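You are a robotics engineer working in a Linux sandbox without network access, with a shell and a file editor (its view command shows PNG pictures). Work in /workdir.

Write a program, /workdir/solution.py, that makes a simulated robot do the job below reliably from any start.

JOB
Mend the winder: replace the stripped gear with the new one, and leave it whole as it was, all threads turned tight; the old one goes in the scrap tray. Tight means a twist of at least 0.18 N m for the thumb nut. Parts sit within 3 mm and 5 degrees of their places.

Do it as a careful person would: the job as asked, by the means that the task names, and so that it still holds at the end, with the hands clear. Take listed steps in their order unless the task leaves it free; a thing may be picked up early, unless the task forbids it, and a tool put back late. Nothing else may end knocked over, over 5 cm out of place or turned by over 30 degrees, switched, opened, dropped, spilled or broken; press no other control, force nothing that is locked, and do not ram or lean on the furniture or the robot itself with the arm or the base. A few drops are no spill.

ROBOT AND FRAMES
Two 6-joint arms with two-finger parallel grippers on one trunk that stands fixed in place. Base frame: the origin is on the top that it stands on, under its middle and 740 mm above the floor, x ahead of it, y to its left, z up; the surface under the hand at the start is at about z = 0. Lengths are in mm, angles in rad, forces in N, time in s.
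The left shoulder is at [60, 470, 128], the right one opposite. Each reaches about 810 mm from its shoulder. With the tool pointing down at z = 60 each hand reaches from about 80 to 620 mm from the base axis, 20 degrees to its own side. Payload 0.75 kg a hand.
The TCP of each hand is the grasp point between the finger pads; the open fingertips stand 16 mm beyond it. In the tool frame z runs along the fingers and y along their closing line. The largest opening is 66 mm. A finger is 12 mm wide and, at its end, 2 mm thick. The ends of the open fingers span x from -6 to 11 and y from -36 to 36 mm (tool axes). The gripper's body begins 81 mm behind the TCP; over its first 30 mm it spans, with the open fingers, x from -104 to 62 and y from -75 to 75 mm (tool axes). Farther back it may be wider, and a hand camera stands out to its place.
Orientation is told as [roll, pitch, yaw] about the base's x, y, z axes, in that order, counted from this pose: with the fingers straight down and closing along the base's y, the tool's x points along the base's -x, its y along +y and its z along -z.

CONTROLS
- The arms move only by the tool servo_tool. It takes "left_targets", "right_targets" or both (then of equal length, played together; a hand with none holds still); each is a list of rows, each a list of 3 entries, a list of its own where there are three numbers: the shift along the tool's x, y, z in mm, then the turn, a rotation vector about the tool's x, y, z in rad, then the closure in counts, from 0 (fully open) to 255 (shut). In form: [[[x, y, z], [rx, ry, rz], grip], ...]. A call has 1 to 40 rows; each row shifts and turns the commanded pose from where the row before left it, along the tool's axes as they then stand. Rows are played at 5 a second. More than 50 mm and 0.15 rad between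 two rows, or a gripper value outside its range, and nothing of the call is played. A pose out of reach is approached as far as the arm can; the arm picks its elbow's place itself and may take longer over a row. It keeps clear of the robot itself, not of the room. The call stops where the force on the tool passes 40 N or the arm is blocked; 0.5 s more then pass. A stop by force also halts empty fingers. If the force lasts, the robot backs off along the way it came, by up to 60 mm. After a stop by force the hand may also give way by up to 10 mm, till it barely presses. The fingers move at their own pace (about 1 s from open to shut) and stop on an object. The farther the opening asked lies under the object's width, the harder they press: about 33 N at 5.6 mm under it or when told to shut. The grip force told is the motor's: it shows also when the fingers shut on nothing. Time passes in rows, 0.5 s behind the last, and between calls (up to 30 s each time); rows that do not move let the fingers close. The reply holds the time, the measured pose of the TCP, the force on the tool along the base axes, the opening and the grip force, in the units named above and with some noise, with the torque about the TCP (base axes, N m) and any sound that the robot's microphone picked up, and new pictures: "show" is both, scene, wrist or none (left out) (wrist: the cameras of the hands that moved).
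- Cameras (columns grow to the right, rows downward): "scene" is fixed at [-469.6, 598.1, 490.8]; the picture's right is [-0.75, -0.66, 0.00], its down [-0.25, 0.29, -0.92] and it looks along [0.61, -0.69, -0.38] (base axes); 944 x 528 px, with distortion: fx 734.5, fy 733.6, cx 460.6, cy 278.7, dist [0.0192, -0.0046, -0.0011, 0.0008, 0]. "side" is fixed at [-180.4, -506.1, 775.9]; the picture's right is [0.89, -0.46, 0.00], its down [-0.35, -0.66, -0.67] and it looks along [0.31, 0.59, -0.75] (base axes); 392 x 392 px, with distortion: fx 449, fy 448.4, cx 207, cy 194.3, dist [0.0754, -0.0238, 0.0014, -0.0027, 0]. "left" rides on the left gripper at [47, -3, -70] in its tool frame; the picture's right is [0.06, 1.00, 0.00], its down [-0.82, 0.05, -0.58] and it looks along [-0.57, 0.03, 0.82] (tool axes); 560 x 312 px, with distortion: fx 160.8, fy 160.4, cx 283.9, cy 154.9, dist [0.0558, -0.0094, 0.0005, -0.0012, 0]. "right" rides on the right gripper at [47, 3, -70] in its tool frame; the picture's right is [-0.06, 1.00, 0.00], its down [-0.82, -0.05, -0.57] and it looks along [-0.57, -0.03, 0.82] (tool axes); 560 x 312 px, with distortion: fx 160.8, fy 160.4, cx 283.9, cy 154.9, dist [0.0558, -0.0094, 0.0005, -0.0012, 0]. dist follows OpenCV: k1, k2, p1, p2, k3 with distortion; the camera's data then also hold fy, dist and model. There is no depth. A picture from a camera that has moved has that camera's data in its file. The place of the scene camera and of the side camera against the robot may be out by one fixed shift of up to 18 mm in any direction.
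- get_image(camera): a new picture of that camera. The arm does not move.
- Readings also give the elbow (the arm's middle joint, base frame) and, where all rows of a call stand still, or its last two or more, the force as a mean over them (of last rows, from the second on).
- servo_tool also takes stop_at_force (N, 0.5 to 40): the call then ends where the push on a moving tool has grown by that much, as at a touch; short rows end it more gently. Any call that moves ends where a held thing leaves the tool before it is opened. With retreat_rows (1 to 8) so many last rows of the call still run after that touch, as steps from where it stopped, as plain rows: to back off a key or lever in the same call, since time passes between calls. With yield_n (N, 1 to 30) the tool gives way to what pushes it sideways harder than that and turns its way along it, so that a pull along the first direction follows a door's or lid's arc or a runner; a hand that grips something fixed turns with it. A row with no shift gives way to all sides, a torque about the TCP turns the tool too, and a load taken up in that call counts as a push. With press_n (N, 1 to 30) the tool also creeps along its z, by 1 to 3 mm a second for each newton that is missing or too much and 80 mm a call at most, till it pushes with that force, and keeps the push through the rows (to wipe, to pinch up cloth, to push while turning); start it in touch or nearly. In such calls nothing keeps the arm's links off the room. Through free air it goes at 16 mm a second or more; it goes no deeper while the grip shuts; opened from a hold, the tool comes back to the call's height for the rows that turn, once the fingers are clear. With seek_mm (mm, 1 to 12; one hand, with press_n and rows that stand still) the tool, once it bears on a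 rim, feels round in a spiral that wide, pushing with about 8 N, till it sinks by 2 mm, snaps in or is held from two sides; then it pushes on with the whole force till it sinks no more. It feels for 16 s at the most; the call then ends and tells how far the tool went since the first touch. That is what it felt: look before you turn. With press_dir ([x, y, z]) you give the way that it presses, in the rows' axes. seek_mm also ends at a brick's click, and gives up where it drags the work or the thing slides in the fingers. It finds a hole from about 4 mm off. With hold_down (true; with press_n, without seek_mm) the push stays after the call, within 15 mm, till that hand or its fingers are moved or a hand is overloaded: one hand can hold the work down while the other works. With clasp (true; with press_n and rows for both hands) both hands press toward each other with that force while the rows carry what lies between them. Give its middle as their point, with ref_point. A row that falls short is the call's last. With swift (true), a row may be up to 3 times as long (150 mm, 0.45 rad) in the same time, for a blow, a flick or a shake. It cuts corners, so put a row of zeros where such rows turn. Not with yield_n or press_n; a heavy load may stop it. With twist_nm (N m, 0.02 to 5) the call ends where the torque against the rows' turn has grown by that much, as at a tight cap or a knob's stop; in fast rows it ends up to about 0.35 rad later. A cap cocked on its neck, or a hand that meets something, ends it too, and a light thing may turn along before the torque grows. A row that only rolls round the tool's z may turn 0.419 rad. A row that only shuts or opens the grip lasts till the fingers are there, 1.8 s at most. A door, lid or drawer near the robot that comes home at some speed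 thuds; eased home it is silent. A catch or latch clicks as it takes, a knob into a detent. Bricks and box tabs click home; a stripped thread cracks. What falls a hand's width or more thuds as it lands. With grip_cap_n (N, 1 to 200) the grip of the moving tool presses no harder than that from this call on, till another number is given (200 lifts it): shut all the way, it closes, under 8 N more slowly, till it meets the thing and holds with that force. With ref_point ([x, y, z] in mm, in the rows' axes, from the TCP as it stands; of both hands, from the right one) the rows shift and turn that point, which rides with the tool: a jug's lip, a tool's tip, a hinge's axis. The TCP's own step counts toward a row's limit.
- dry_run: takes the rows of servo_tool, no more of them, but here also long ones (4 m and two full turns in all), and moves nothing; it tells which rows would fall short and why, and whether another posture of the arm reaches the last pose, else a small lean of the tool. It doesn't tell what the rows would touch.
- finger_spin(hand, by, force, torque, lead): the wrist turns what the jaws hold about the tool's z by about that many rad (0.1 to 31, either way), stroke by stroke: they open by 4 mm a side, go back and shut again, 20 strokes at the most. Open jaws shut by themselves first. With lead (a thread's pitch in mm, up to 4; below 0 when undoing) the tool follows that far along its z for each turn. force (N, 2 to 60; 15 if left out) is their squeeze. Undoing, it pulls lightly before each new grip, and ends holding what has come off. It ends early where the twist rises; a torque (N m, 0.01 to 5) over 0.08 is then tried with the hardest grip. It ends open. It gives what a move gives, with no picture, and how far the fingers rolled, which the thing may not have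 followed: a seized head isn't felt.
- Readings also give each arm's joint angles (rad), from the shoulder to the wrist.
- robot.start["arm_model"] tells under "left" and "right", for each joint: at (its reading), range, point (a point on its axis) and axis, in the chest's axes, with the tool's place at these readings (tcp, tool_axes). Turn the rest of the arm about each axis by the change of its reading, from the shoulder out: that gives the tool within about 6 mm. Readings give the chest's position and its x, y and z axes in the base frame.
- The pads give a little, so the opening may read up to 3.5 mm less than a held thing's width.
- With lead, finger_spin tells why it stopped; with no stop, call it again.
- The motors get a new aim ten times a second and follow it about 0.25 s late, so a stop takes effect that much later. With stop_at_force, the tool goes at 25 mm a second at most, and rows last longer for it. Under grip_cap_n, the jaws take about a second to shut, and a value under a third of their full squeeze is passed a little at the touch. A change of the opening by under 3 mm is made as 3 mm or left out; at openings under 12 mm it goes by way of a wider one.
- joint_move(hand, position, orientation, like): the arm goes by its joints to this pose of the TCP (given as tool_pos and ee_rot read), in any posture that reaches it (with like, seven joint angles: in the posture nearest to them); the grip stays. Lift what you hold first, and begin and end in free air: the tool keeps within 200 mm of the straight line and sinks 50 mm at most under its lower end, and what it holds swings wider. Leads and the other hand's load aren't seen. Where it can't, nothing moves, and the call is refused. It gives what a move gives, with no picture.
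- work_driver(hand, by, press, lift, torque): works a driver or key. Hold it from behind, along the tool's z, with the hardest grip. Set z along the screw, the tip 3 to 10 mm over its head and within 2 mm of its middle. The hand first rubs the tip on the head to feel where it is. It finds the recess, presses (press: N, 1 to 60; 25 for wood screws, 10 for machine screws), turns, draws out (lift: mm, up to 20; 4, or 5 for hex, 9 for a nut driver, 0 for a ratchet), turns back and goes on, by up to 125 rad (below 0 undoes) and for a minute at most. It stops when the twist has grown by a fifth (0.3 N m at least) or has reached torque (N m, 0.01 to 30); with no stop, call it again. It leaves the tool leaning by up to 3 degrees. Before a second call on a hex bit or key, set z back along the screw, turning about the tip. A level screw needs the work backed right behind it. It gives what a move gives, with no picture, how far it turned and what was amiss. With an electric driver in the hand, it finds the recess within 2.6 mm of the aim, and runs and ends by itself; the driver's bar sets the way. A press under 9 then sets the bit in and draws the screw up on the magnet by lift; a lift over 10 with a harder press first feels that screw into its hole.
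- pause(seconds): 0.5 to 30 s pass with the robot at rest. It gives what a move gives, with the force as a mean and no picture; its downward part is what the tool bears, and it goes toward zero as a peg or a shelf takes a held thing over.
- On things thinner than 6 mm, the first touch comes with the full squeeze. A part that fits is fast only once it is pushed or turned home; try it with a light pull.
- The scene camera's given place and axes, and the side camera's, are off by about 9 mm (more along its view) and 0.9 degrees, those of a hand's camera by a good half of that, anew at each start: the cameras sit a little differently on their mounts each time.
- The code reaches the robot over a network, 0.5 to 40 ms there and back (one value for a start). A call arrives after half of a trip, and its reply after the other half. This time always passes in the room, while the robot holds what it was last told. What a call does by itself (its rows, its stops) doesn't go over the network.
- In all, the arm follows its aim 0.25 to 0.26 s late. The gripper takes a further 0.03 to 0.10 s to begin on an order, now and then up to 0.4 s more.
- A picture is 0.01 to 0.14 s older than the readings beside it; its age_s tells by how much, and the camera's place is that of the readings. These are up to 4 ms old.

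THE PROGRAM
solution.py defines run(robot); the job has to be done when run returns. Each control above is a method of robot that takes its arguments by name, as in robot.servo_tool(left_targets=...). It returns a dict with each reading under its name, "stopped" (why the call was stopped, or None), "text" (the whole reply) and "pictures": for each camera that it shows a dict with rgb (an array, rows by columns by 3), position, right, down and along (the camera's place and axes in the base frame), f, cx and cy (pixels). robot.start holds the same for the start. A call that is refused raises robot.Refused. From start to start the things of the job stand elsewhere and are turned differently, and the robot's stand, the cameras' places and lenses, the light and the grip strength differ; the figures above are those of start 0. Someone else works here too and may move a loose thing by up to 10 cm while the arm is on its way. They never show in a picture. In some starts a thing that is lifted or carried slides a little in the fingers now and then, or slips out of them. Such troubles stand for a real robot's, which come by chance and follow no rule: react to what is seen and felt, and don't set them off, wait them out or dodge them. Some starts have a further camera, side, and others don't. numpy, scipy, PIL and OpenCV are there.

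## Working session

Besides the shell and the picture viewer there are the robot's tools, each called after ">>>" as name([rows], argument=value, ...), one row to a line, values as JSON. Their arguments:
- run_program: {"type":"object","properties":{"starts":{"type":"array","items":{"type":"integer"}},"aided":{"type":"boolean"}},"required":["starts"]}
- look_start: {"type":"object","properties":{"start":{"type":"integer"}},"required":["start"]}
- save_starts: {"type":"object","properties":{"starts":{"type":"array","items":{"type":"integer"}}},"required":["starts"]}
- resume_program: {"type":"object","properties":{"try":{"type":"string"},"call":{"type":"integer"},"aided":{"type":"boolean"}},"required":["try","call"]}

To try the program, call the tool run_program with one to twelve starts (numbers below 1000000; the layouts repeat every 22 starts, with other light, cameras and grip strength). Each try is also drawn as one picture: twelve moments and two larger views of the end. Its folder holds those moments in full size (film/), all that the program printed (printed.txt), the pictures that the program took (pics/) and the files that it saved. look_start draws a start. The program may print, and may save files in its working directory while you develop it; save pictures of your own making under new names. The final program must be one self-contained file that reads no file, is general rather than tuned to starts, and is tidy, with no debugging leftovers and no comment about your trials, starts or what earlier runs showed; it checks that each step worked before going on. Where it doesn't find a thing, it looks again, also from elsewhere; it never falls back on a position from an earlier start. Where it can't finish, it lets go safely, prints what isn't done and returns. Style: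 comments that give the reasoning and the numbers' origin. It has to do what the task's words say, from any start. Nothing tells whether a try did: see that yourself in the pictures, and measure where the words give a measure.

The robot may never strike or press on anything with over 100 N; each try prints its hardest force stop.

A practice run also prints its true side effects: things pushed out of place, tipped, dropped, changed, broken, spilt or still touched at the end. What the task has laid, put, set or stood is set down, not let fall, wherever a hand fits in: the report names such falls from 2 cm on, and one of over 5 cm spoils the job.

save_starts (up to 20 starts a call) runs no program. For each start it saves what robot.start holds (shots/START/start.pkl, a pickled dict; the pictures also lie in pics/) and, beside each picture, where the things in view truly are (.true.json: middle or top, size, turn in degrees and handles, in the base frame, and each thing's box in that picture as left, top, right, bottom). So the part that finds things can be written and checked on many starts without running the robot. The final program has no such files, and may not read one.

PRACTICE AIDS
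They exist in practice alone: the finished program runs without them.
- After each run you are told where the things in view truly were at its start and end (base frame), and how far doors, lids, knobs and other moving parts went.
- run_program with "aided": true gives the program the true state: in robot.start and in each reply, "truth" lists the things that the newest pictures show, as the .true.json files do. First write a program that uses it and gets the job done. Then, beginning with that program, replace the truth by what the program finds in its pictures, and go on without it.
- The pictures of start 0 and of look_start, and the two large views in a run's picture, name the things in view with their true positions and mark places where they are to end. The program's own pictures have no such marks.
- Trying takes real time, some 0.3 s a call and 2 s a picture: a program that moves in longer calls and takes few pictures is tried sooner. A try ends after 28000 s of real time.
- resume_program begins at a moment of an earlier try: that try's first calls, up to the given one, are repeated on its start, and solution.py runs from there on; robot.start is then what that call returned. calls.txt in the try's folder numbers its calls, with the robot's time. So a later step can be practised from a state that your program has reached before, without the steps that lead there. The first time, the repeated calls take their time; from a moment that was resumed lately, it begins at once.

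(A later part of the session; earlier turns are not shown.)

View /tmp/a.png

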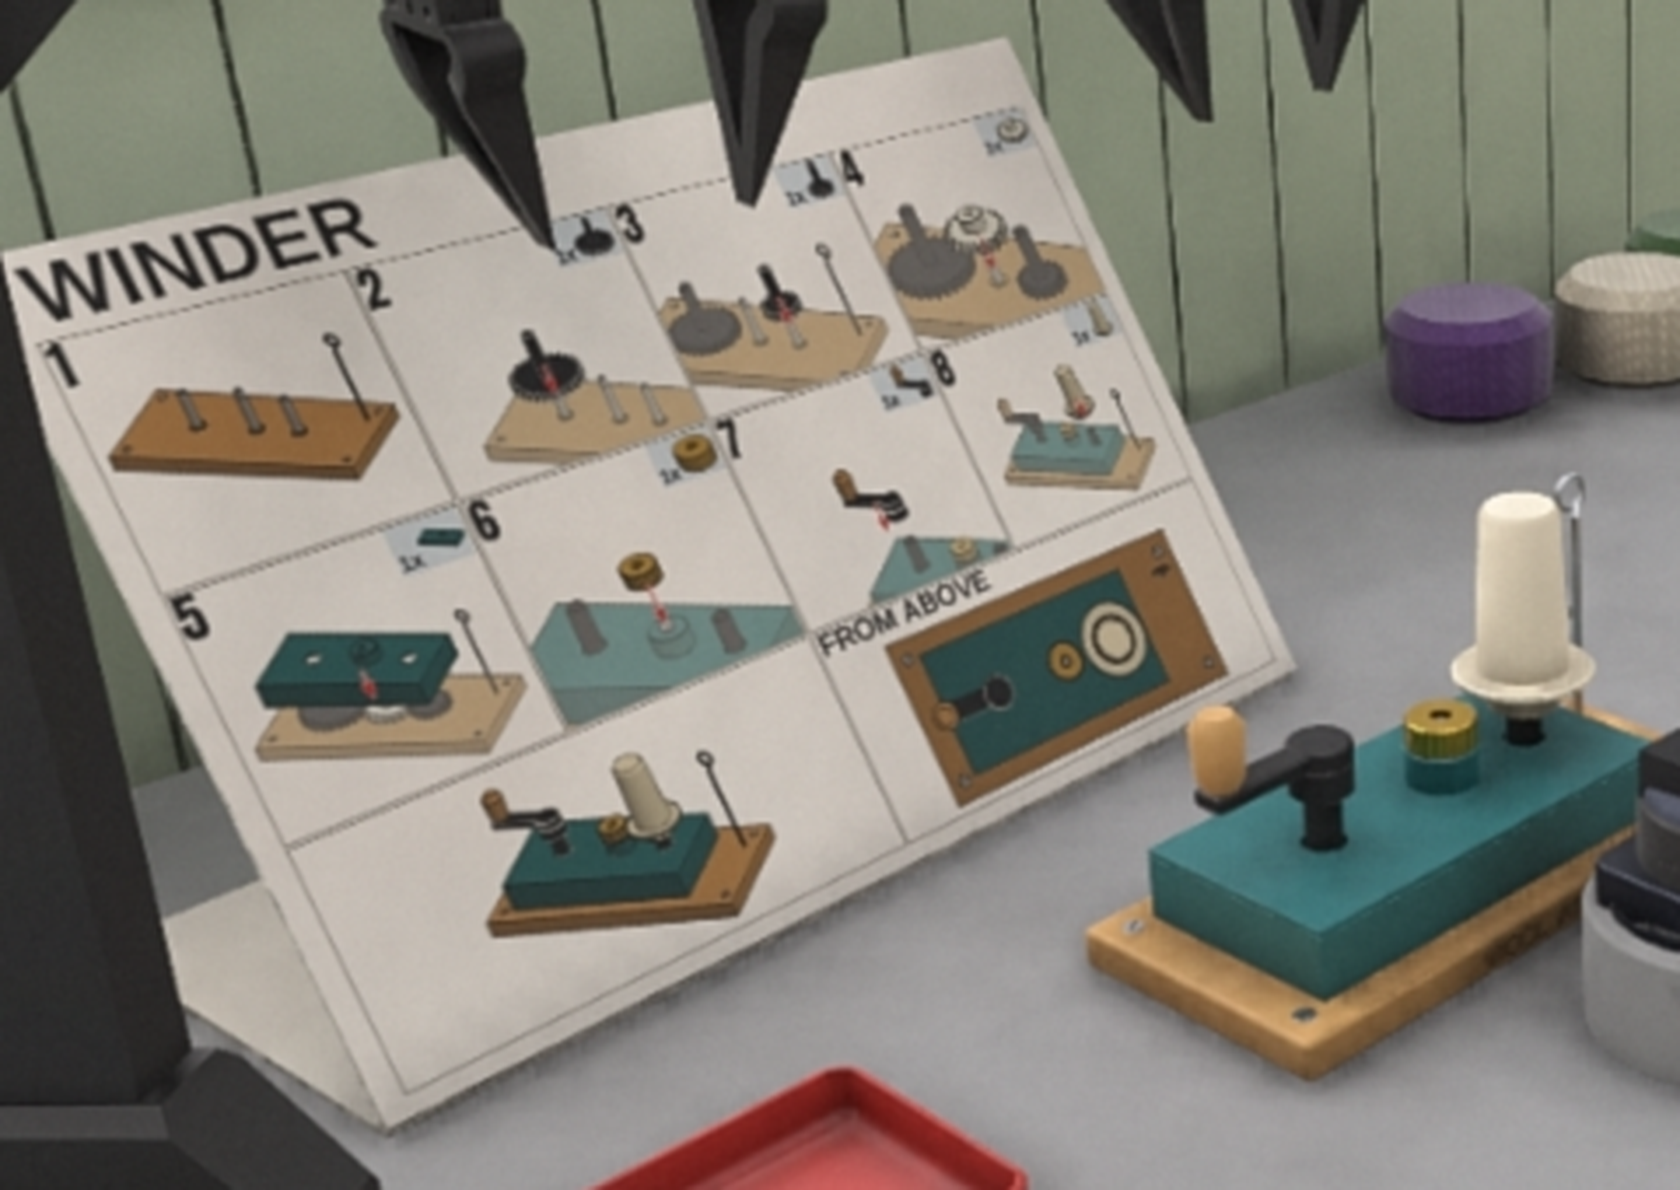

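```bash
cd /workdir; mkdir -p tools; python3 -c "
from PIL import Image
M=Image.new('RGB',(1888,1056*3//2))
for i,s in enumerate([1,4,7,10,13,18]):
    M.paste(Image.open(f'shots/{s}/pics/000_scene.png'),((i%2)*944,(i//2)*528))
M.save('/tmp/a.png')
M=Image.new('RGB',(392*5,392*4))
for i,s in enumerate(range(1,21)):
    M.paste(Image.open(f'shots/{s}/pics/000_side.png'),((i%5)*392,(i//5)*392))
M.save('/tmp/b.png')
"
```

```text
(no output)
```

View /tmp/a.png

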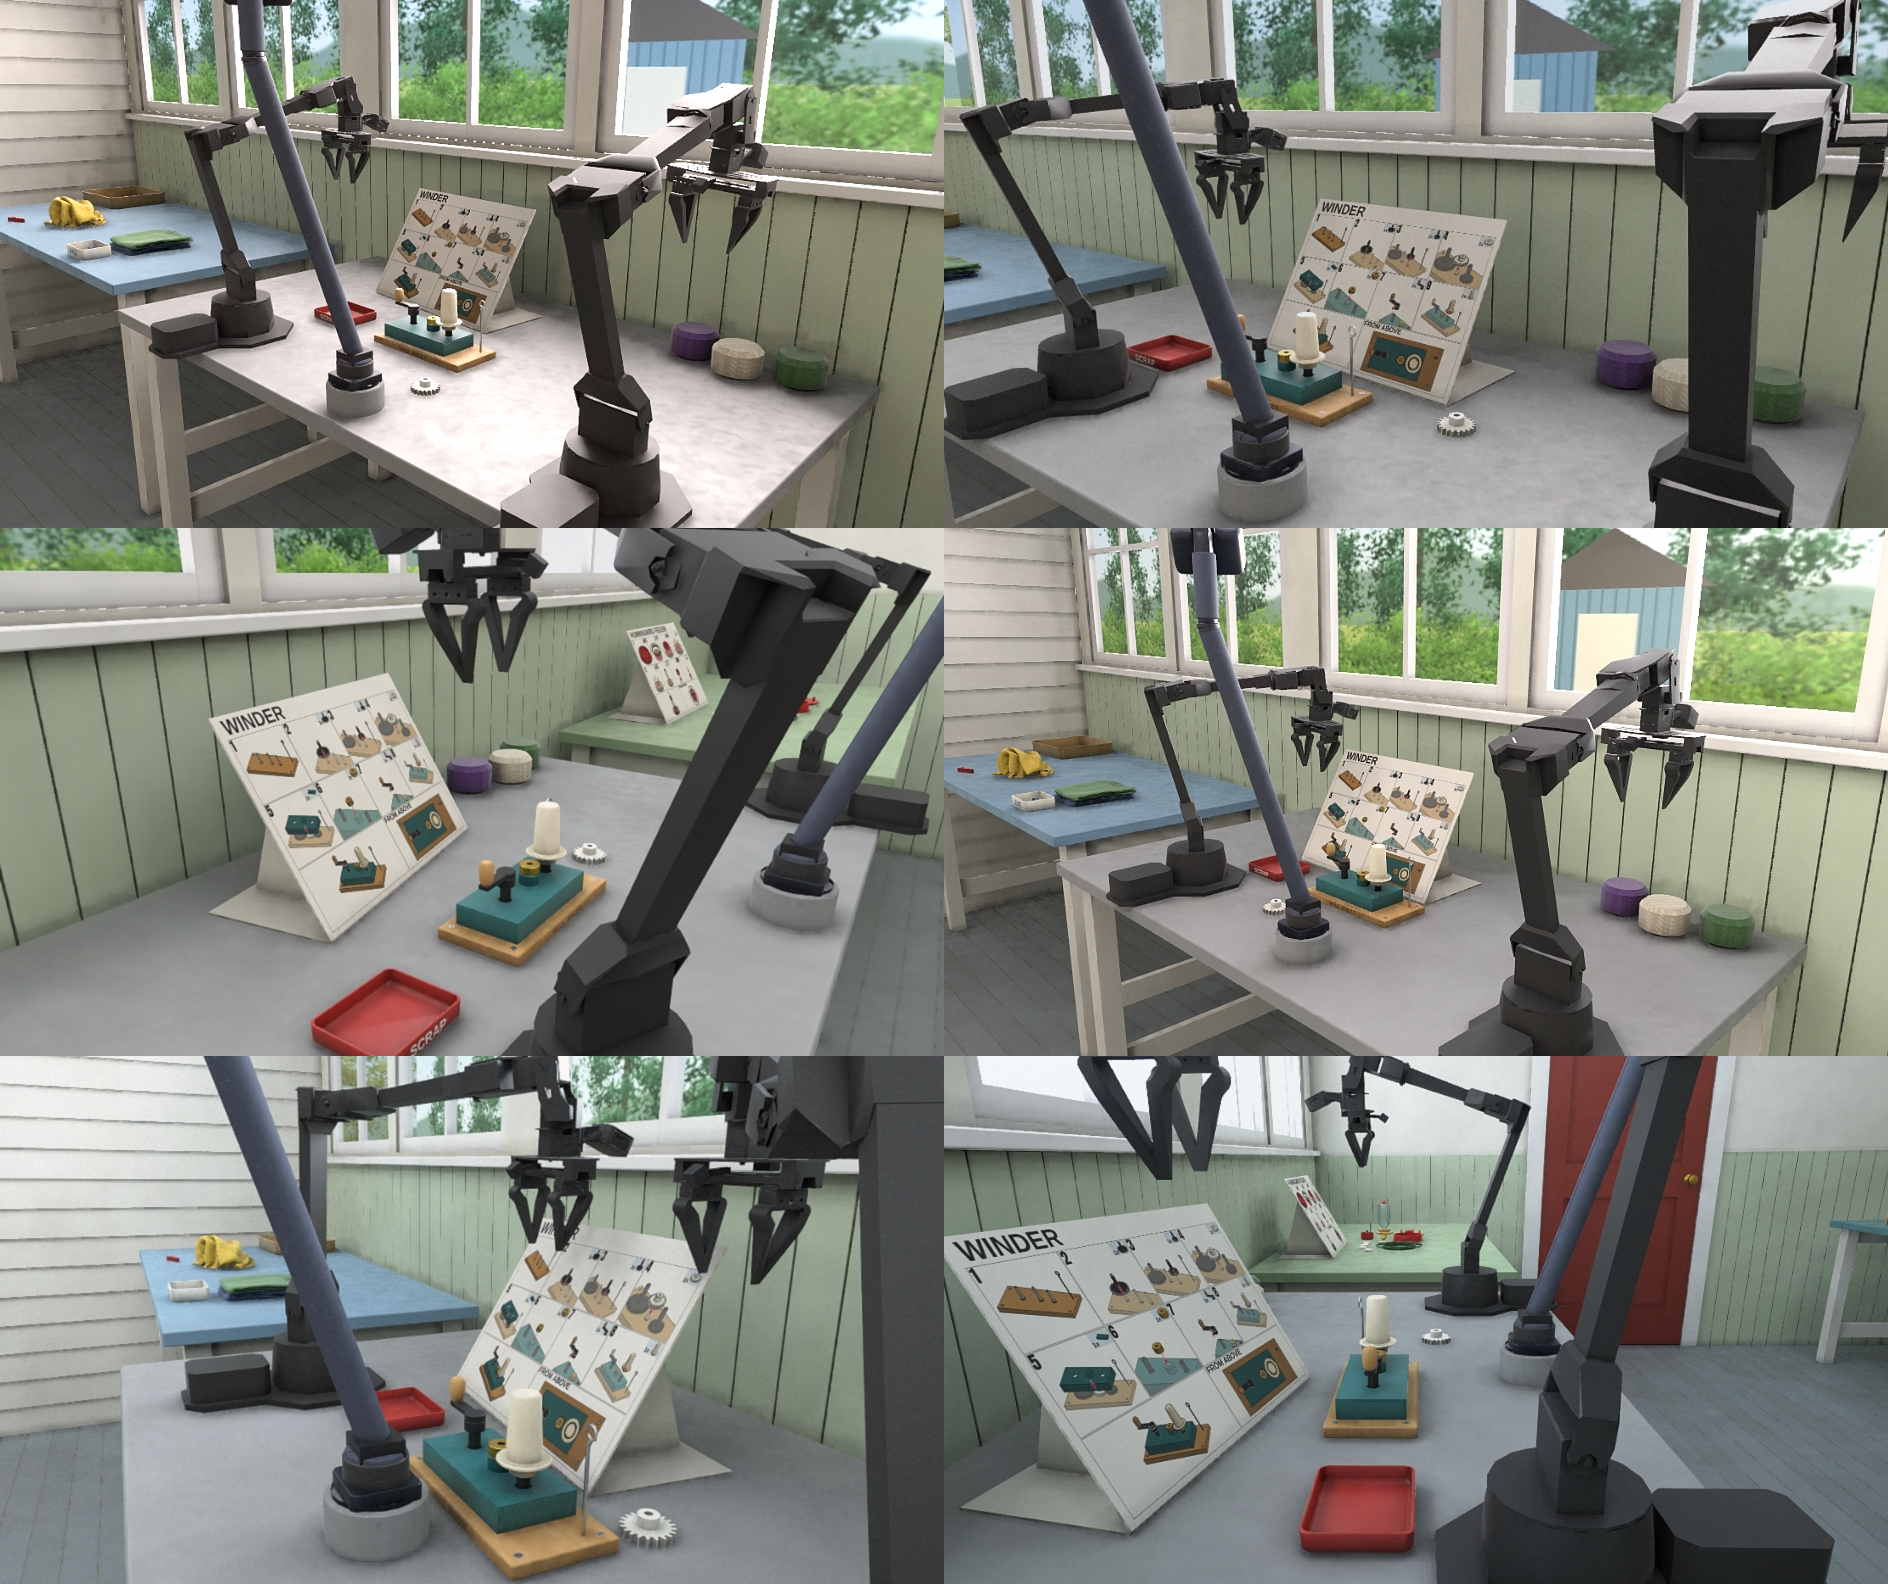

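View /tmp/b.png

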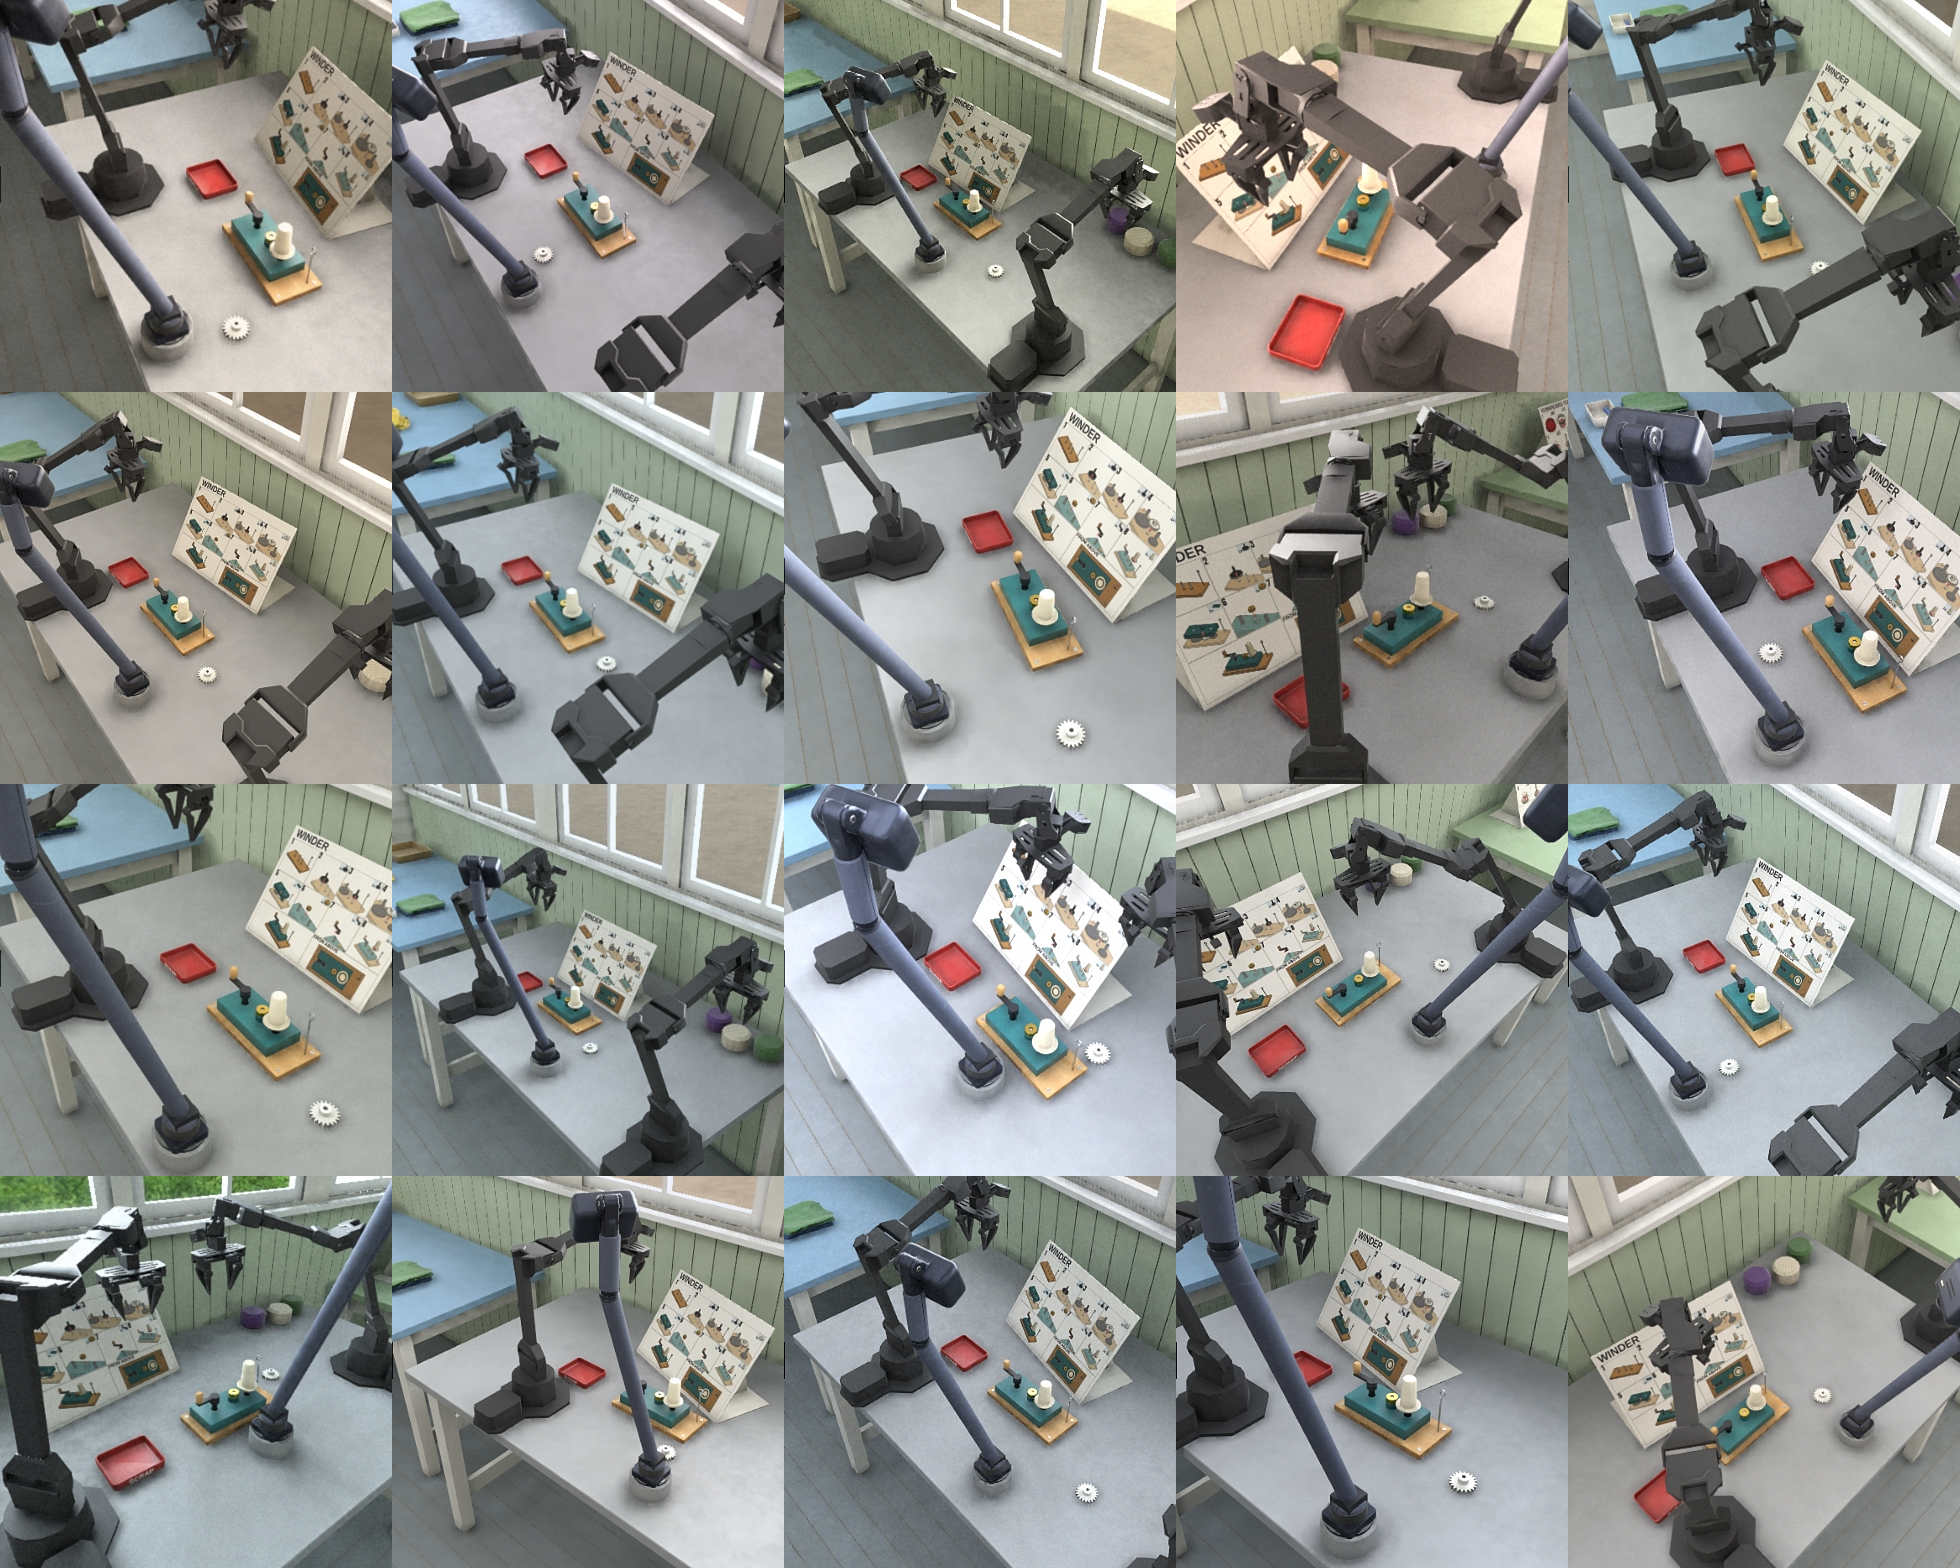

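```bash
cd /workdir; cat > tools/exp_head.py <<'EOF'
import numpy as np, pickle, time, cv2
from scipy.spatial.transform import Rotation as Rot
np.set_printoptions(precision=3, suppress=True, linewidth=160)
R0=np.diag([-1.,1,-1])
def rpy(r,p,y): return Rot.from_euler('xyz',[r,p,y]).as_matrix()@R0
def rv(R): return Rot.from_matrix(R).as_rotvec()
def ex(v): return Rot.from_rotvec(v).as_matrix()
LOG=[]
class A:
    def __init__(s,robot,h):
        s.r=robot; s.h=h; s.last=robot.start; s.g=0 if robot.start[h+'_gripper_width']>64 else 255
        s.cp,s.cR=s.pose()
    def pose(s): return np.array(s.last[s.h+'_tool_pos']), rpy(*s.last[s.h+'_ee_rot'])
    def call(s,name,tag='',**k):
        t=time.time()
        o=getattr(s.r,name)(**k)
        if s.h+'_tool_pos' in o: s.last=o
        LOG.append(dict(name=name,tag=tag,args=k,out=o,cp=s.cp.copy(),cR=s.cR.copy(),h=s.h))
        p,R=s.pose(); h=s.h
        print(len(LOG),name,tag,'t',o.get('t'),'cmd',s.cp,'err',p-s.cp,'rerr',rv(R@s.cR.T),'F',o.get(h+'_ft_force'),'T',o.get(h+'_ft_torque'),'w',o.get(h+'_gripper_width'),o.get(h+'_grasp_force'),'stop',o.get('stopped'),'real %.1f'%(time.time()-t))
        known=('t:','left_','right_','chest')
        for l in o['text'].split('\n'):
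            if not l.startswith(known): print('     >',l[:400])
        return o
    def go(s,p,R=None,g=None,step=30,astep=0.12,show='none',hold=0,tag='',**k):
        p=np.array(p,float); R=s.cR if R is None else R
        if g is not None: s.g=g
        w=rv(s.cR.T@R); n=max(1,int(np.ceil(max(np.linalg.norm(p-s.cp)/step,np.linalg.norm(w)/astep))))
        rows=[]; Rc=s.cR; d=(p-s.cp)/n
        for i in range(n):
            rows.append([(Rc.T@d).tolist(),(w/n).tolist(),s.g]); Rc=Rc@ex(w/n)
        rows+=[[[0,0,0],[0,0,0],s.g]]*hold
        s.cp,s.cR=p,R
        return s.call('servo_tool',tag=tag,**{s.h+'_targets':rows},show=show,**k)
    def pic(s,cam=None,tag=''):
        return s.call('get_image',tag=tag,camera=cam or s.h)
def truth(o,name):
    t=o['truth']
    t=t['things'] if isinstance(t,dict) else t
    return [x for x in t if x['name']==name][0]
def run(robot):
    try: main(robot)
    finally: pickle.dump(LOG,open('log.pkl','wb'))
EOF
cat tools/exp_head.py > solution.py; cat >> solution.py <<'EOF'
def main(robot):
    print(robot.start['truth'])
    a=A(robot,'left')
    c=np.array(truth(robot.start,'thumb nut')['centre']); c[2]=0
    a.go(c+[0,0,300],rpy(0,0,0),show='wrist')
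    a.go(a.cp,hold=2)
    a.go(a.cp,hold=2)
    a.go(c+[0,0,200],show='wrist',hold=2)
    for d in [1,1,1,1,1,1,-1,-1,-1,-1,-1,-1]:
        a.go(a.cp+[d,0,0])
    for d in [1,1,1,1,1,1,-1,-1,-1,-1,-1,-1]:
        a.go(a.cp+[0,d,0])
    for d in [1,1,1,1,1,1,-1,-1,-1,-1,-1,-1]:
        a.go(a.cp+[0,0,d])
    a.go(c+[0,-45,190],show='wrist',hold=2)
    a.go(c+[0,60,180],show='wrist',hold=2)
    a.go(c+[0,60,150],show='wrist',hold=2)
    a.go(c+[-60,40,150],show='wrist',hold=2)
    a.go(c+[-100,40,100],show='wrist',hold=2)
    a.go(c+[-100,0,80],show='wrist',hold=2)
    a.go(c+[-100,-50,100],show='both',hold=2)
    a.go(c+[-100,0,200],hold=2)
    a.go(c+[0,0,200],g=255,show='wrist',hold=6)
    a.go(c+[0,0,200],g=128,show='wrist',hold=6)
    a.go(c+[0,0,200],rpy(0,0,-1.57),g=0,show='wrist',hold=2)
    a.go(c+[0,100,170],rpy(0,0,-1.57),g=0,show='wrist',hold=2)
    o=a.pic(); print(o.keys()); print(o['text'])
EOF
```

```text
(no output)
```

>>> run_program(starts=[5], aided=true)

```text
start 5: the program ran to its end; ended at 55 s after 53 calls; force stops 0; side effects: none; picture: runs/003_start5/film.png
truly, at the start (base frame, mm): drive gear middle [235.0, 160.0, 47.0], turned -90.0 degrees; cone gear middle [235.0, 55.0, 44.0], turned -90.0 degrees; new gear middle [307.0, -101.0, 11.0], turned -74.0 degrees; gear cover middle [235.0, 115.0, 37.0], turned -90.0 degrees; thumb nut middle [235.0, 100.0, 65.0], turned -90.0 degrees; crank middle [235.0, 181.0, 88.0], turned -90.0 degrees; yarn cone middle [235.0, 55.0, 99.0], turned -90.0 degrees; winder scrap top [230.0, 390.0, 4.0], turned -90.0 degrees; scrap tray middle [230.0, 390.0, 11.0], turned -90.0 degrees; leaflet middle [535.0, 228.0, 133.0], turned -79.0 degrees; yarn cake middle [565.0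, -405.0, 30.0], turned -180.0 degrees; yarn cake middle [600.0, -510.0, 30.0], turned -180.0 degrees
truly, at the end (base frame, mm): drive gear middle [235.0, 160.0, 47.0], turned -90.0 degrees; cone gear middle [235.0, 55.0, 44.0], turned -90.0 degrees; new gear middle [307.0, -101.0, 11.0], turned -74.0 degrees; gear cover middle [235.0, 115.0, 37.0], turned -90.0 degrees; thumb nut middle [235.0, 100.0, 65.0], turned -90.0 degrees; crank middle [235.0, 181.0, 88.0], turned -90.0 degrees; yarn cone middle [235.0, 55.0, 99.0], turned -90.0 degrees; winder scrap top [230.0, 390.0, 4.0], turned -90.0 degrees; scrap tray middle [230.0, 390.0, 11.0], turned -90.0 degrees; leaflet middle [535.0, 228.0, 133.0], turned -79.0 degrees; yarn cake middle [565.0, -405.0, 30.0], turned -180.0 degrees; yarn cake middle [600.0, -510.0, 30.0], turned -180.0 degrees
] rerr [ 0.009 -0.003 -0.002] F [3.6, -7.9, 5.2] T [0.39, 0.24, 0.02] w 66.0 0.1 stop None real 1.1
     > left joints allow a turn about the tool's z of: [4.014, -1.92]
44 servo_tool  t 38.2 cmd [175. 140. 150.] err [ 1.1 -1.1 -4.6] rerr [ 0.023 -0.    -0.002] F [4.7, -11.4, 0.7] T [0.12, 0.14, -0.01] w 66.0 0.1 stop None real 1.3
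     > left joints allow a turn about the tool's z of: [4.189, -1.745]
45 servo_tool  t 39.7 cmd [135. 140. 100.] err [ 2.1 -2.   3.1] rerr [-0.005 -0.009 -0.002] F [1.2, -2.1, 6.7] T [0.35, 0.15, 0.02] w 66.0 0.0 stop None real 1.6
     > left joints allow a turn about the tool's z of: [4.363, -1.571]
46 servo_tool  t 41.0 cmd [135. 100.  80.] err [ 0.8  4.  -0.2] rerr [ 0.012 -0.007 -0.002] F [-1.8, 12.2, 0.0] T [0.4, 0.16, -0.02] w 66.0 0.1 stop None real 1.2
     > left joints allow a turn about the tool's z of: [4.363, -1.571]
47 servo_tool  t 42.4 cmd [135.  50. 100.] err [ 1.7  1.8 -1.4] rerr [ 0.006 -0.009 -0.002] F [-2.4, 15.6, -2.6] T [-0.39, 0.01, -0.01] w 66.0 0.1 stop None real 2.0
     > left joints allow a turn about the tool's z of: [4.363, -1.571]
48 servo_tool  t 44.1 cmd [135. 100. 200.] err [ -0.9   1.9 -13.4] rerr [ 0.036 -0.002 -0.001] F [-1.3, -0.5, -7.1] T [-0.39, -0.04, 0.01] w 66.0 0.0 stop None real 1.2
     > left joints allow a turn about the tool's z of: [4.363, -1.571]
49 servo_tool  t 46.6 cmd [235. 100. 200.] err [0.  2.  0.4] rerr [-0.002 -0.01  -0.   ] F [-7.3, 12.8, -7.1] T [-0.34, -0.23, 0.03] w 0.0 26.0 stop None real 2.1
     > left joints allow a turn about the tool's z of: [4.189, -1.92]
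50 servo_tool  t 49.4 cmd [235. 100. 200.] err [0.6 2.2 0.1] rerr [-0.002 -0.007  0.002] F [-4.0, 7.9, -3.7] T [-0.18, -0.17, 0.01] w 33.0 0.1 stop None real 2.2
     > left joints allow a turn about the tool's z of: [4.189, -1.92]
51 servo_tool  t 53.1 cmd [235. 100. 200.] err [-0.5  1.6  0. ] rerr [ 0.003 -0.004  0.003] F [-8.3, 11.6, -6.6] T [-0.32, -0.24, 0.02] w 66.0 0.0 stop None real 3.0
     > left joints allow a turn about the tool's z of: [2.618, -3.491]
52 servo_tool  t 54.9 cmd [235. 200. 170.] err [ 0.4 -1.2 -5.8] rerr [ 0.021  0.005 -0.001] F [6.8, -13.0, 3.5] T [0.3, 0.31, 0.05] w 66.0 0.2 stop None real 1.6
     > left joints allow a turn about the tool's z of: [2.443, -3.491]
53 get_image  t None cmd [235. 200. 170.] err [ 0.4 -1.2 -5.8] rerr [ 0.021  0.005 -0.001] F None T None w None None stop None real 0.6
     > taken
dict_keys(['stopped', 'text', 'taken', 'truth', 'pictures'])
taken
```

```bash
cd /workdir; ls runs/003_start5 runs/003_start5/pics | head -30; grep -v "joints allow" runs/003_start5/printed.txt | cut -c1-170 | sed 's/servo_tool//; s/stop None.*//' | head -46; head -5 runs/003_start5/calls.txt | cut -c1-200
```

```text
runs/003_start5:
calls.txt
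film
film.png
log.pkl
pics
printed.txt
solution.py

runs/003_start5/pics:
000_left.json
000_left.png
000_right.json
000_right.png
000_scene.json
000_scene.png
000_side.json
000_side.png
001_left.json
001_left.png
004_left.json
004_left.png
047_left.json
047_left.png
048_left.json
048_left.png
049_left.json
049_left.png
050_left.json
050_left.png
[{'name': 'drive gear', 'centre': [235.0, 160.0, 47.0], 'size': [68.0, 68.0, 58.0], 'yaw': -90.0, 'tilt': 0, 'foot_top_z': [18.0, 76.0]}, {'name': 'cone gear', 'centre': 
1   t 2.2 cmd [235. 100. 300.] err [-0.7  4.8 -1. ] rerr [ 0.01   0.003 -0.002] F [-6.2, 14.4, -9.5] T [0.36, 0.23, -0.06] w 66.0 0.3 
2   t 3.3 cmd [235. 100. 300.] err [-0.7  3.9 -0.8] rerr [ 0.009  0.003 -0.002] F [-5.9, 14.9, -9.9] T [0.2, 0.24, -0.06] w 66.0 0.0 
3   t 4.4 cmd [235. 100. 300.] err [-0.6  3.7 -0.6] rerr [ 0.009  0.002 -0.002] F [-4.4, 14.2, -7.9] T [0.2, 0.18, -0.08] w 66.0 0.0 
4   t 6.2 cmd [235. 100. 200.] err [  0.7  -1.3 -10.1] rerr [ 0.03   0.007 -0.003] F [9.5, -15.9, 4.7] T [0.4, 0.22, -0.02] w 66.0 0.2 
5   t 6.9 cmd [236. 100. 200.] err [ -0.4  -1.3 -10. ] rerr [ 0.03   0.007 -0.003] F [7.6, -14.9, 3.2] T [0.31, 0.26, -0.01] w 66.0 0.0 
6   t 7.6 cmd [237. 100. 200.] err [ -1.4  -1.3 -10. ] rerr [ 0.028  0.007 -0.003] F [3.4, -10.4, 2.6] T [0.25, 0.19, 0.0] w 66.0 0.1 
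7   t 8.3 cmd [238. 100. 200.] err [-1.9 -1.  -9.9] rerr [ 0.028  0.007 -0.001] F [2.2, -7.0, -1.5] T [0.14, 0.16, 0.0] w 66.0 0.0 
8   t 9.1 cmd [239. 100. 200.] err [-1.9 -0.6 -9.8] rerr [ 0.028  0.007 -0.001] F [-1.0, 0.2, -3.2] T [-0.02, 0.08, 0.06] w 66.0 0.2 
9   t 9.8 cmd [240. 100. 200.] err [-1.3 -0.5 -9. ] rerr [ 0.026  0.005 -0.002] F [-3.2, 4.1, -7.0] T [-0.17, 0.0, 0.08] w 66.0 0.0 
10   t 10.5 cmd [241. 100. 200.] err [-1.2 -0.4 -8.2] rerr [ 0.023  0.005 -0.002] F [-3.4, 4.8, -6.8] T [-0.17, -0.01, 0.06] w 66.0 0.0 
11   t 11.2 cmd [240. 100. 200.] err [ 0.  -0.5 -8. ] rerr [ 0.023  0.005 -0.002] F [0.1, -0.2, -2.8] T [0.0, 0.11, 0.0] w 66.0 0.1 
12   t 12.0 cmd [239. 100. 200.] err [ 1.  -0.5 -7.8] rerr [ 0.023  0.004 -0.002] F [2.1, -2.4, -2.2] T [0.03, 0.1, -0.04] w 66.0 0.1 
13   t 12.7 cmd [238. 100. 200.] err [ 1.9 -0.6 -7.7] rerr [ 0.023  0.004 -0.002] F [3.5, -4.5, 0.1] T [0.25, 0.2, 0.0] w 66.0 0.1 
14   t 13.4 cmd [237. 100. 200.] err [ 2.  -1.1 -7.8] rerr [ 0.023  0.004 -0.003] F [5.3, -8.2, 2.7] T [0.25, 0.17, -0.03] w 66.0 0.1 
15   t 14.3 cmd [236. 100. 200.] err [ 1.9 -1.  -8. ] rerr [ 0.023  0.005 -0.003] F [7.2, -13.7, 5.6] T [0.32, 0.21, -0.04] w 66.0 0.1 
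16   t 15.0 cmd [235. 100. 200.] err [ 1.5 -1.5 -8.1] rerr [ 0.023  0.004 -0.002] F [6.3, -12.2, 4.0] T [0.21, 0.15, -0.04] w 66.0 0.1 
17   t 15.7 cmd [235. 101. 200.] err [ 1.2 -1.9 -9. ] rerr [ 0.024  0.005 -0.002] F [7.9, -14.6, 4.3] T [0.27, 0.14, -0.03] w 66.0 0.0 
18   t 16.4 cmd [235. 102. 200.] err [ 0.9 -2.3 -9.7] rerr [ 0.028  0.007 -0.002] F [6.7, -16.0, 5.4] T [0.26, 0.23, -0.02] w 66.0 0.0 
19   t 17.2 cmd [235. 103. 200.] err [  0.2  -2.2 -10.2] rerr [ 0.03   0.007 -0.002] F [7.2, -16.7, 5.8] T [0.31, 0.21, 0.06] w 66.0 0.0 
20   t 17.9 cmd [235. 104. 200.] err [  0.2  -3.1 -10.2] rerr [ 0.03   0.007 -0.002] F [6.6, -15.8, 5.6] T [0.25, 0.23, 0.05] w 66.0 0.0 
21   t 18.6 cmd [235. 105. 200.] err [ -0.5  -2.5 -10.5] rerr [ 0.03   0.007 -0.002] F [6.7, -16.9, 5.5] T [0.35, 0.19, 0.03] w 66.0 0.1 
22   t 19.4 cmd [235. 106. 200.] err [ -0.5  -3.1 -10.7] rerr [ 0.03   0.007 -0.002] F [6.1, -16.7, 4.9] T [0.32, 0.21, 0.03] w 66.0 0.0 
23   t 20.1 cmd [235. 105. 200.] err [ -0.4  -2.  -10.4] rerr [ 0.03   0.007 -0.002] F [4.6, -9.8, 1.2] T [0.24, 0.16, 0.05] w 66.0 0.0 
24   t 20.8 cmd [235. 104. 200.] err [ -0.2  -1.  -10.3] rerr [ 0.03   0.007 -0.002] F [3.6, -10.5, 1.0] T [0.22, 0.18, 0.04] w 66.0 0.1 
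25   t 21.5 cmd [235. 103. 200.] err [ -0.1  -0.1 -10.1] rerr [ 0.028  0.007 -0.002] F [1.4, -1.7, -3.4] T [0.05, 0.05, 0.0] w 66.0 0.1 
26   t 22.3 cmd [235. 102. 200.] err [ 0.2  0.6 -9.3] rerr [ 0.026  0.005 -0.001] F [-2.6, 5.2, -6.5] T [-0.14, -0.02, -0.01] w 66.0 0.1 
27   t 23.0 cmd [235. 101. 200.] err [ 0.2  1.5 -8.5] rerr [ 0.024  0.005 -0.002] F [-3.0, 5.4, -6.0] T [-0.13, 0.0, -0.02] w 66.0 0.1 
28   t 23.7 cmd [235. 100. 200.] err [-0.3  1.1 -7.4] rerr [ 0.021  0.004 -0.002] F [-2.9, 7.2, -7.2] T [-0.21, -0.01, 0.0] w 66.0 0.1 
29   t 24.4 cmd [235. 100. 201.] err [ 0.   0.3 -7.2] rerr [ 0.017  0.001 -0.002] F [-3.7, 8.1, -7.7] T [-0.35, -0.14, 0.0] w 66.0 0.0 
30   t 25.2 cmd [235. 100. 202.] err [ 0.   0.4 -7.9] rerr [ 0.017  0.001 -0.002] F [-3.9, 8.0, -7.6] T [-0.4, -0.15, -0.02] w 66.0 0.0 
31   t 25.9 cmd [235. 100. 203.] err [-0.2  0.5 -7.7] rerr [ 0.017  0.001 -0.002] F [-3.0, 8.0, -7.3] T [-0.38, -0.15, 0.0] w 66.0 0.0 
32   t 26.6 cmd [235. 100. 204.] err [-0.1  0.2 -7.7] rerr [ 0.017  0.001 -0.002] F [-2.7, 8.1, -7.1] T [-0.36, -0.14, -0.01] w 66.0 0.0 
33   t 27.4 cmd [235. 100. 205.] err [-0.2 -0.1 -7.7] rerr [ 0.017  0.001 -0.002] F [-4.2, 7.6, -6.9] T [-0.38, -0.1, -0.03] w 66.0 0.2 
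34   t 28.1 cmd [235. 100. 206.] err [ 0.   0.4 -7.8] rerr [ 0.017  0.001 -0.002] F [-3.7, 6.7, -7.8] T [-0.38, -0.14, 0.01] w 66.0 0.2 
35   t 28.8 cmd [235. 100. 205.] err [ 0.   0.4 -6.6] rerr [ 0.017  0.001 -0.002] F [-1.7, 2.2, -3.2] T [-0.05, -0.02, -0.03] w 66.0 0.1 
36   t 29.5 cmd [235. 100. 204.] err [ 0.1  0.3 -5.5] rerr [ 0.017  0.001 -0.002] F [0.0, 0.4, -1.1] T [0.11, 0.08, -0.02] w 66.0 0.0 
37   t 30.3 cmd [235. 100. 203.] err [ 0.1  0.2 -4.4] rerr [ 0.017 -0.    -0.002] F [0.9, -2.0, 0.9] T [0.35, 0.21, 0.0] w 66.0 0.1 
38   t 31.0 cmd [235. 100. 202.] err [ 0.1 -0.6 -3.6] rerr [ 0.014 -0.002 -0.002] F [4.1, -9.5, 6.0] T [0.36, 0.25, 0.01] w 66.0 0.1 
39   t 31.7 cmd [235. 100. 201.] err [ 0.1 -0.4 -3. ] rerr [ 0.014 -0.    -0.002] F [5.0, -10.2, 6.5] T [0.38, 0.21, -0.01] w 66.0 0.0 
40   t 32.4 cmd [235. 100. 200.] err [ 0.4 -0.9 -2.5] rerr [ 0.012 -0.002 -0.002] F [3.6, -8.5, 6.6] T [0.41, 0.21, -0.04] w 66.0 0.1 
41   t 33.8 cmd [235.  55. 190.] err [0.7 3.1 1.2] rerr [ 0.004 -0.005 -0.002] F [-6.2, 18.3, -7.1] T [-0.38, -0.09, -0.03] w 66.0 0.0 
42   t 35.5 cmd [235. 160. 180.] err [ 0.3 -2.3 -5.7] rerr [ 0.025  0.005 -0.002] F [6.6, -13.7, 3.0] T [0.37, 0.2, 0.03] w 66.0 0.1 
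43   t 36.6 cmd [235. 160. 150.] err [-0.4 -1.   1.3] rerr [ 0.009 -0.003 -0.002] F [3.6, -7.9, 5.2] T [0.39, 0.24, 0.02] w 66.0 0.1 
44   t 38.2 cmd [175. 140. 150.] err [ 1.1 -1.1 -4.6] rerr [ 0.023 -0.    -0.002] F [4.7, -11.4, 0.7] T [0.12, 0.14, -0.01] w 66.0 0.1 
45   t 39.7 cmd [135. 140. 100.] err [ 2.1 -2.   3.1] rerr [-0.005 -0.009 -0.002] F [1.2, -2.1, 6.7] T [0.35, 0.15, 0.02] w 66.0 0.0 
1 2.2 s servo_tool
2 3.3 s servo_tool
3 4.4 s servo_tool
4 6.2 s servo_tool
5 6.9 s servo_tool
```

```bash
cd /workdir; cat > tools/mont.py <<'EOF'
import sys,pickle,numpy as np,cv2
def pics(path,cam=None):
    L=pickle.load(open(path,'rb')); out=[]
    for i,e in enumerate(L):
        for c,p in e['out'].get('pictures',{}).items():
            if cam is None or c in cam: out.append((i+1,c,p,e))
    return out
def montage(ims,cols,out='/tmp/a.png',scale=1):
    ims=[cv2.resize(i,None,fx=scale,fy=scale,interpolation=cv2.INTER_CUBIC if scale>1 else cv2.INTER_AREA) if scale!=1 else i for i in ims]
    h=max(i.shape[0] for i in ims); w=max(i.shape[1] for i in ims); rows=-(-len(ims)//cols)
    M=np.zeros((rows*h,cols*w,3),np.uint8)
    for k,i in enumerate(ims): M[k//cols*h:k//cols*h+i.shape[0],k%cols*w:k%cols*w+i.shape[1]]=i
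    cv2.imwrite(out,M[:,:,::-1])
def label(im,t):
    im=np.ascontiguousarray(im).copy(); cv2.putText(im,str(t),(3,14),0,0.45,(255,255,0),1,cv2.LINE_AA); return im
if __name__=='__main__':
    P=pics(sys.argv[1]+'/log.pkl',sys.argv[2].split(','))
    if len(sys.argv)>5: 
        sel=eval(sys.argv[5]); P=[p for p in P if p[0] in sel]
    montage([label(p['rgb'],f"{i} {e.get('tag','')}") for i,c,p,e in P],int(sys.argv[3]),scale=float(sys.argv[4]))
EOF
python3 tools/mont.py runs/003_start5 left 3 1
```

```text
(no output)
```

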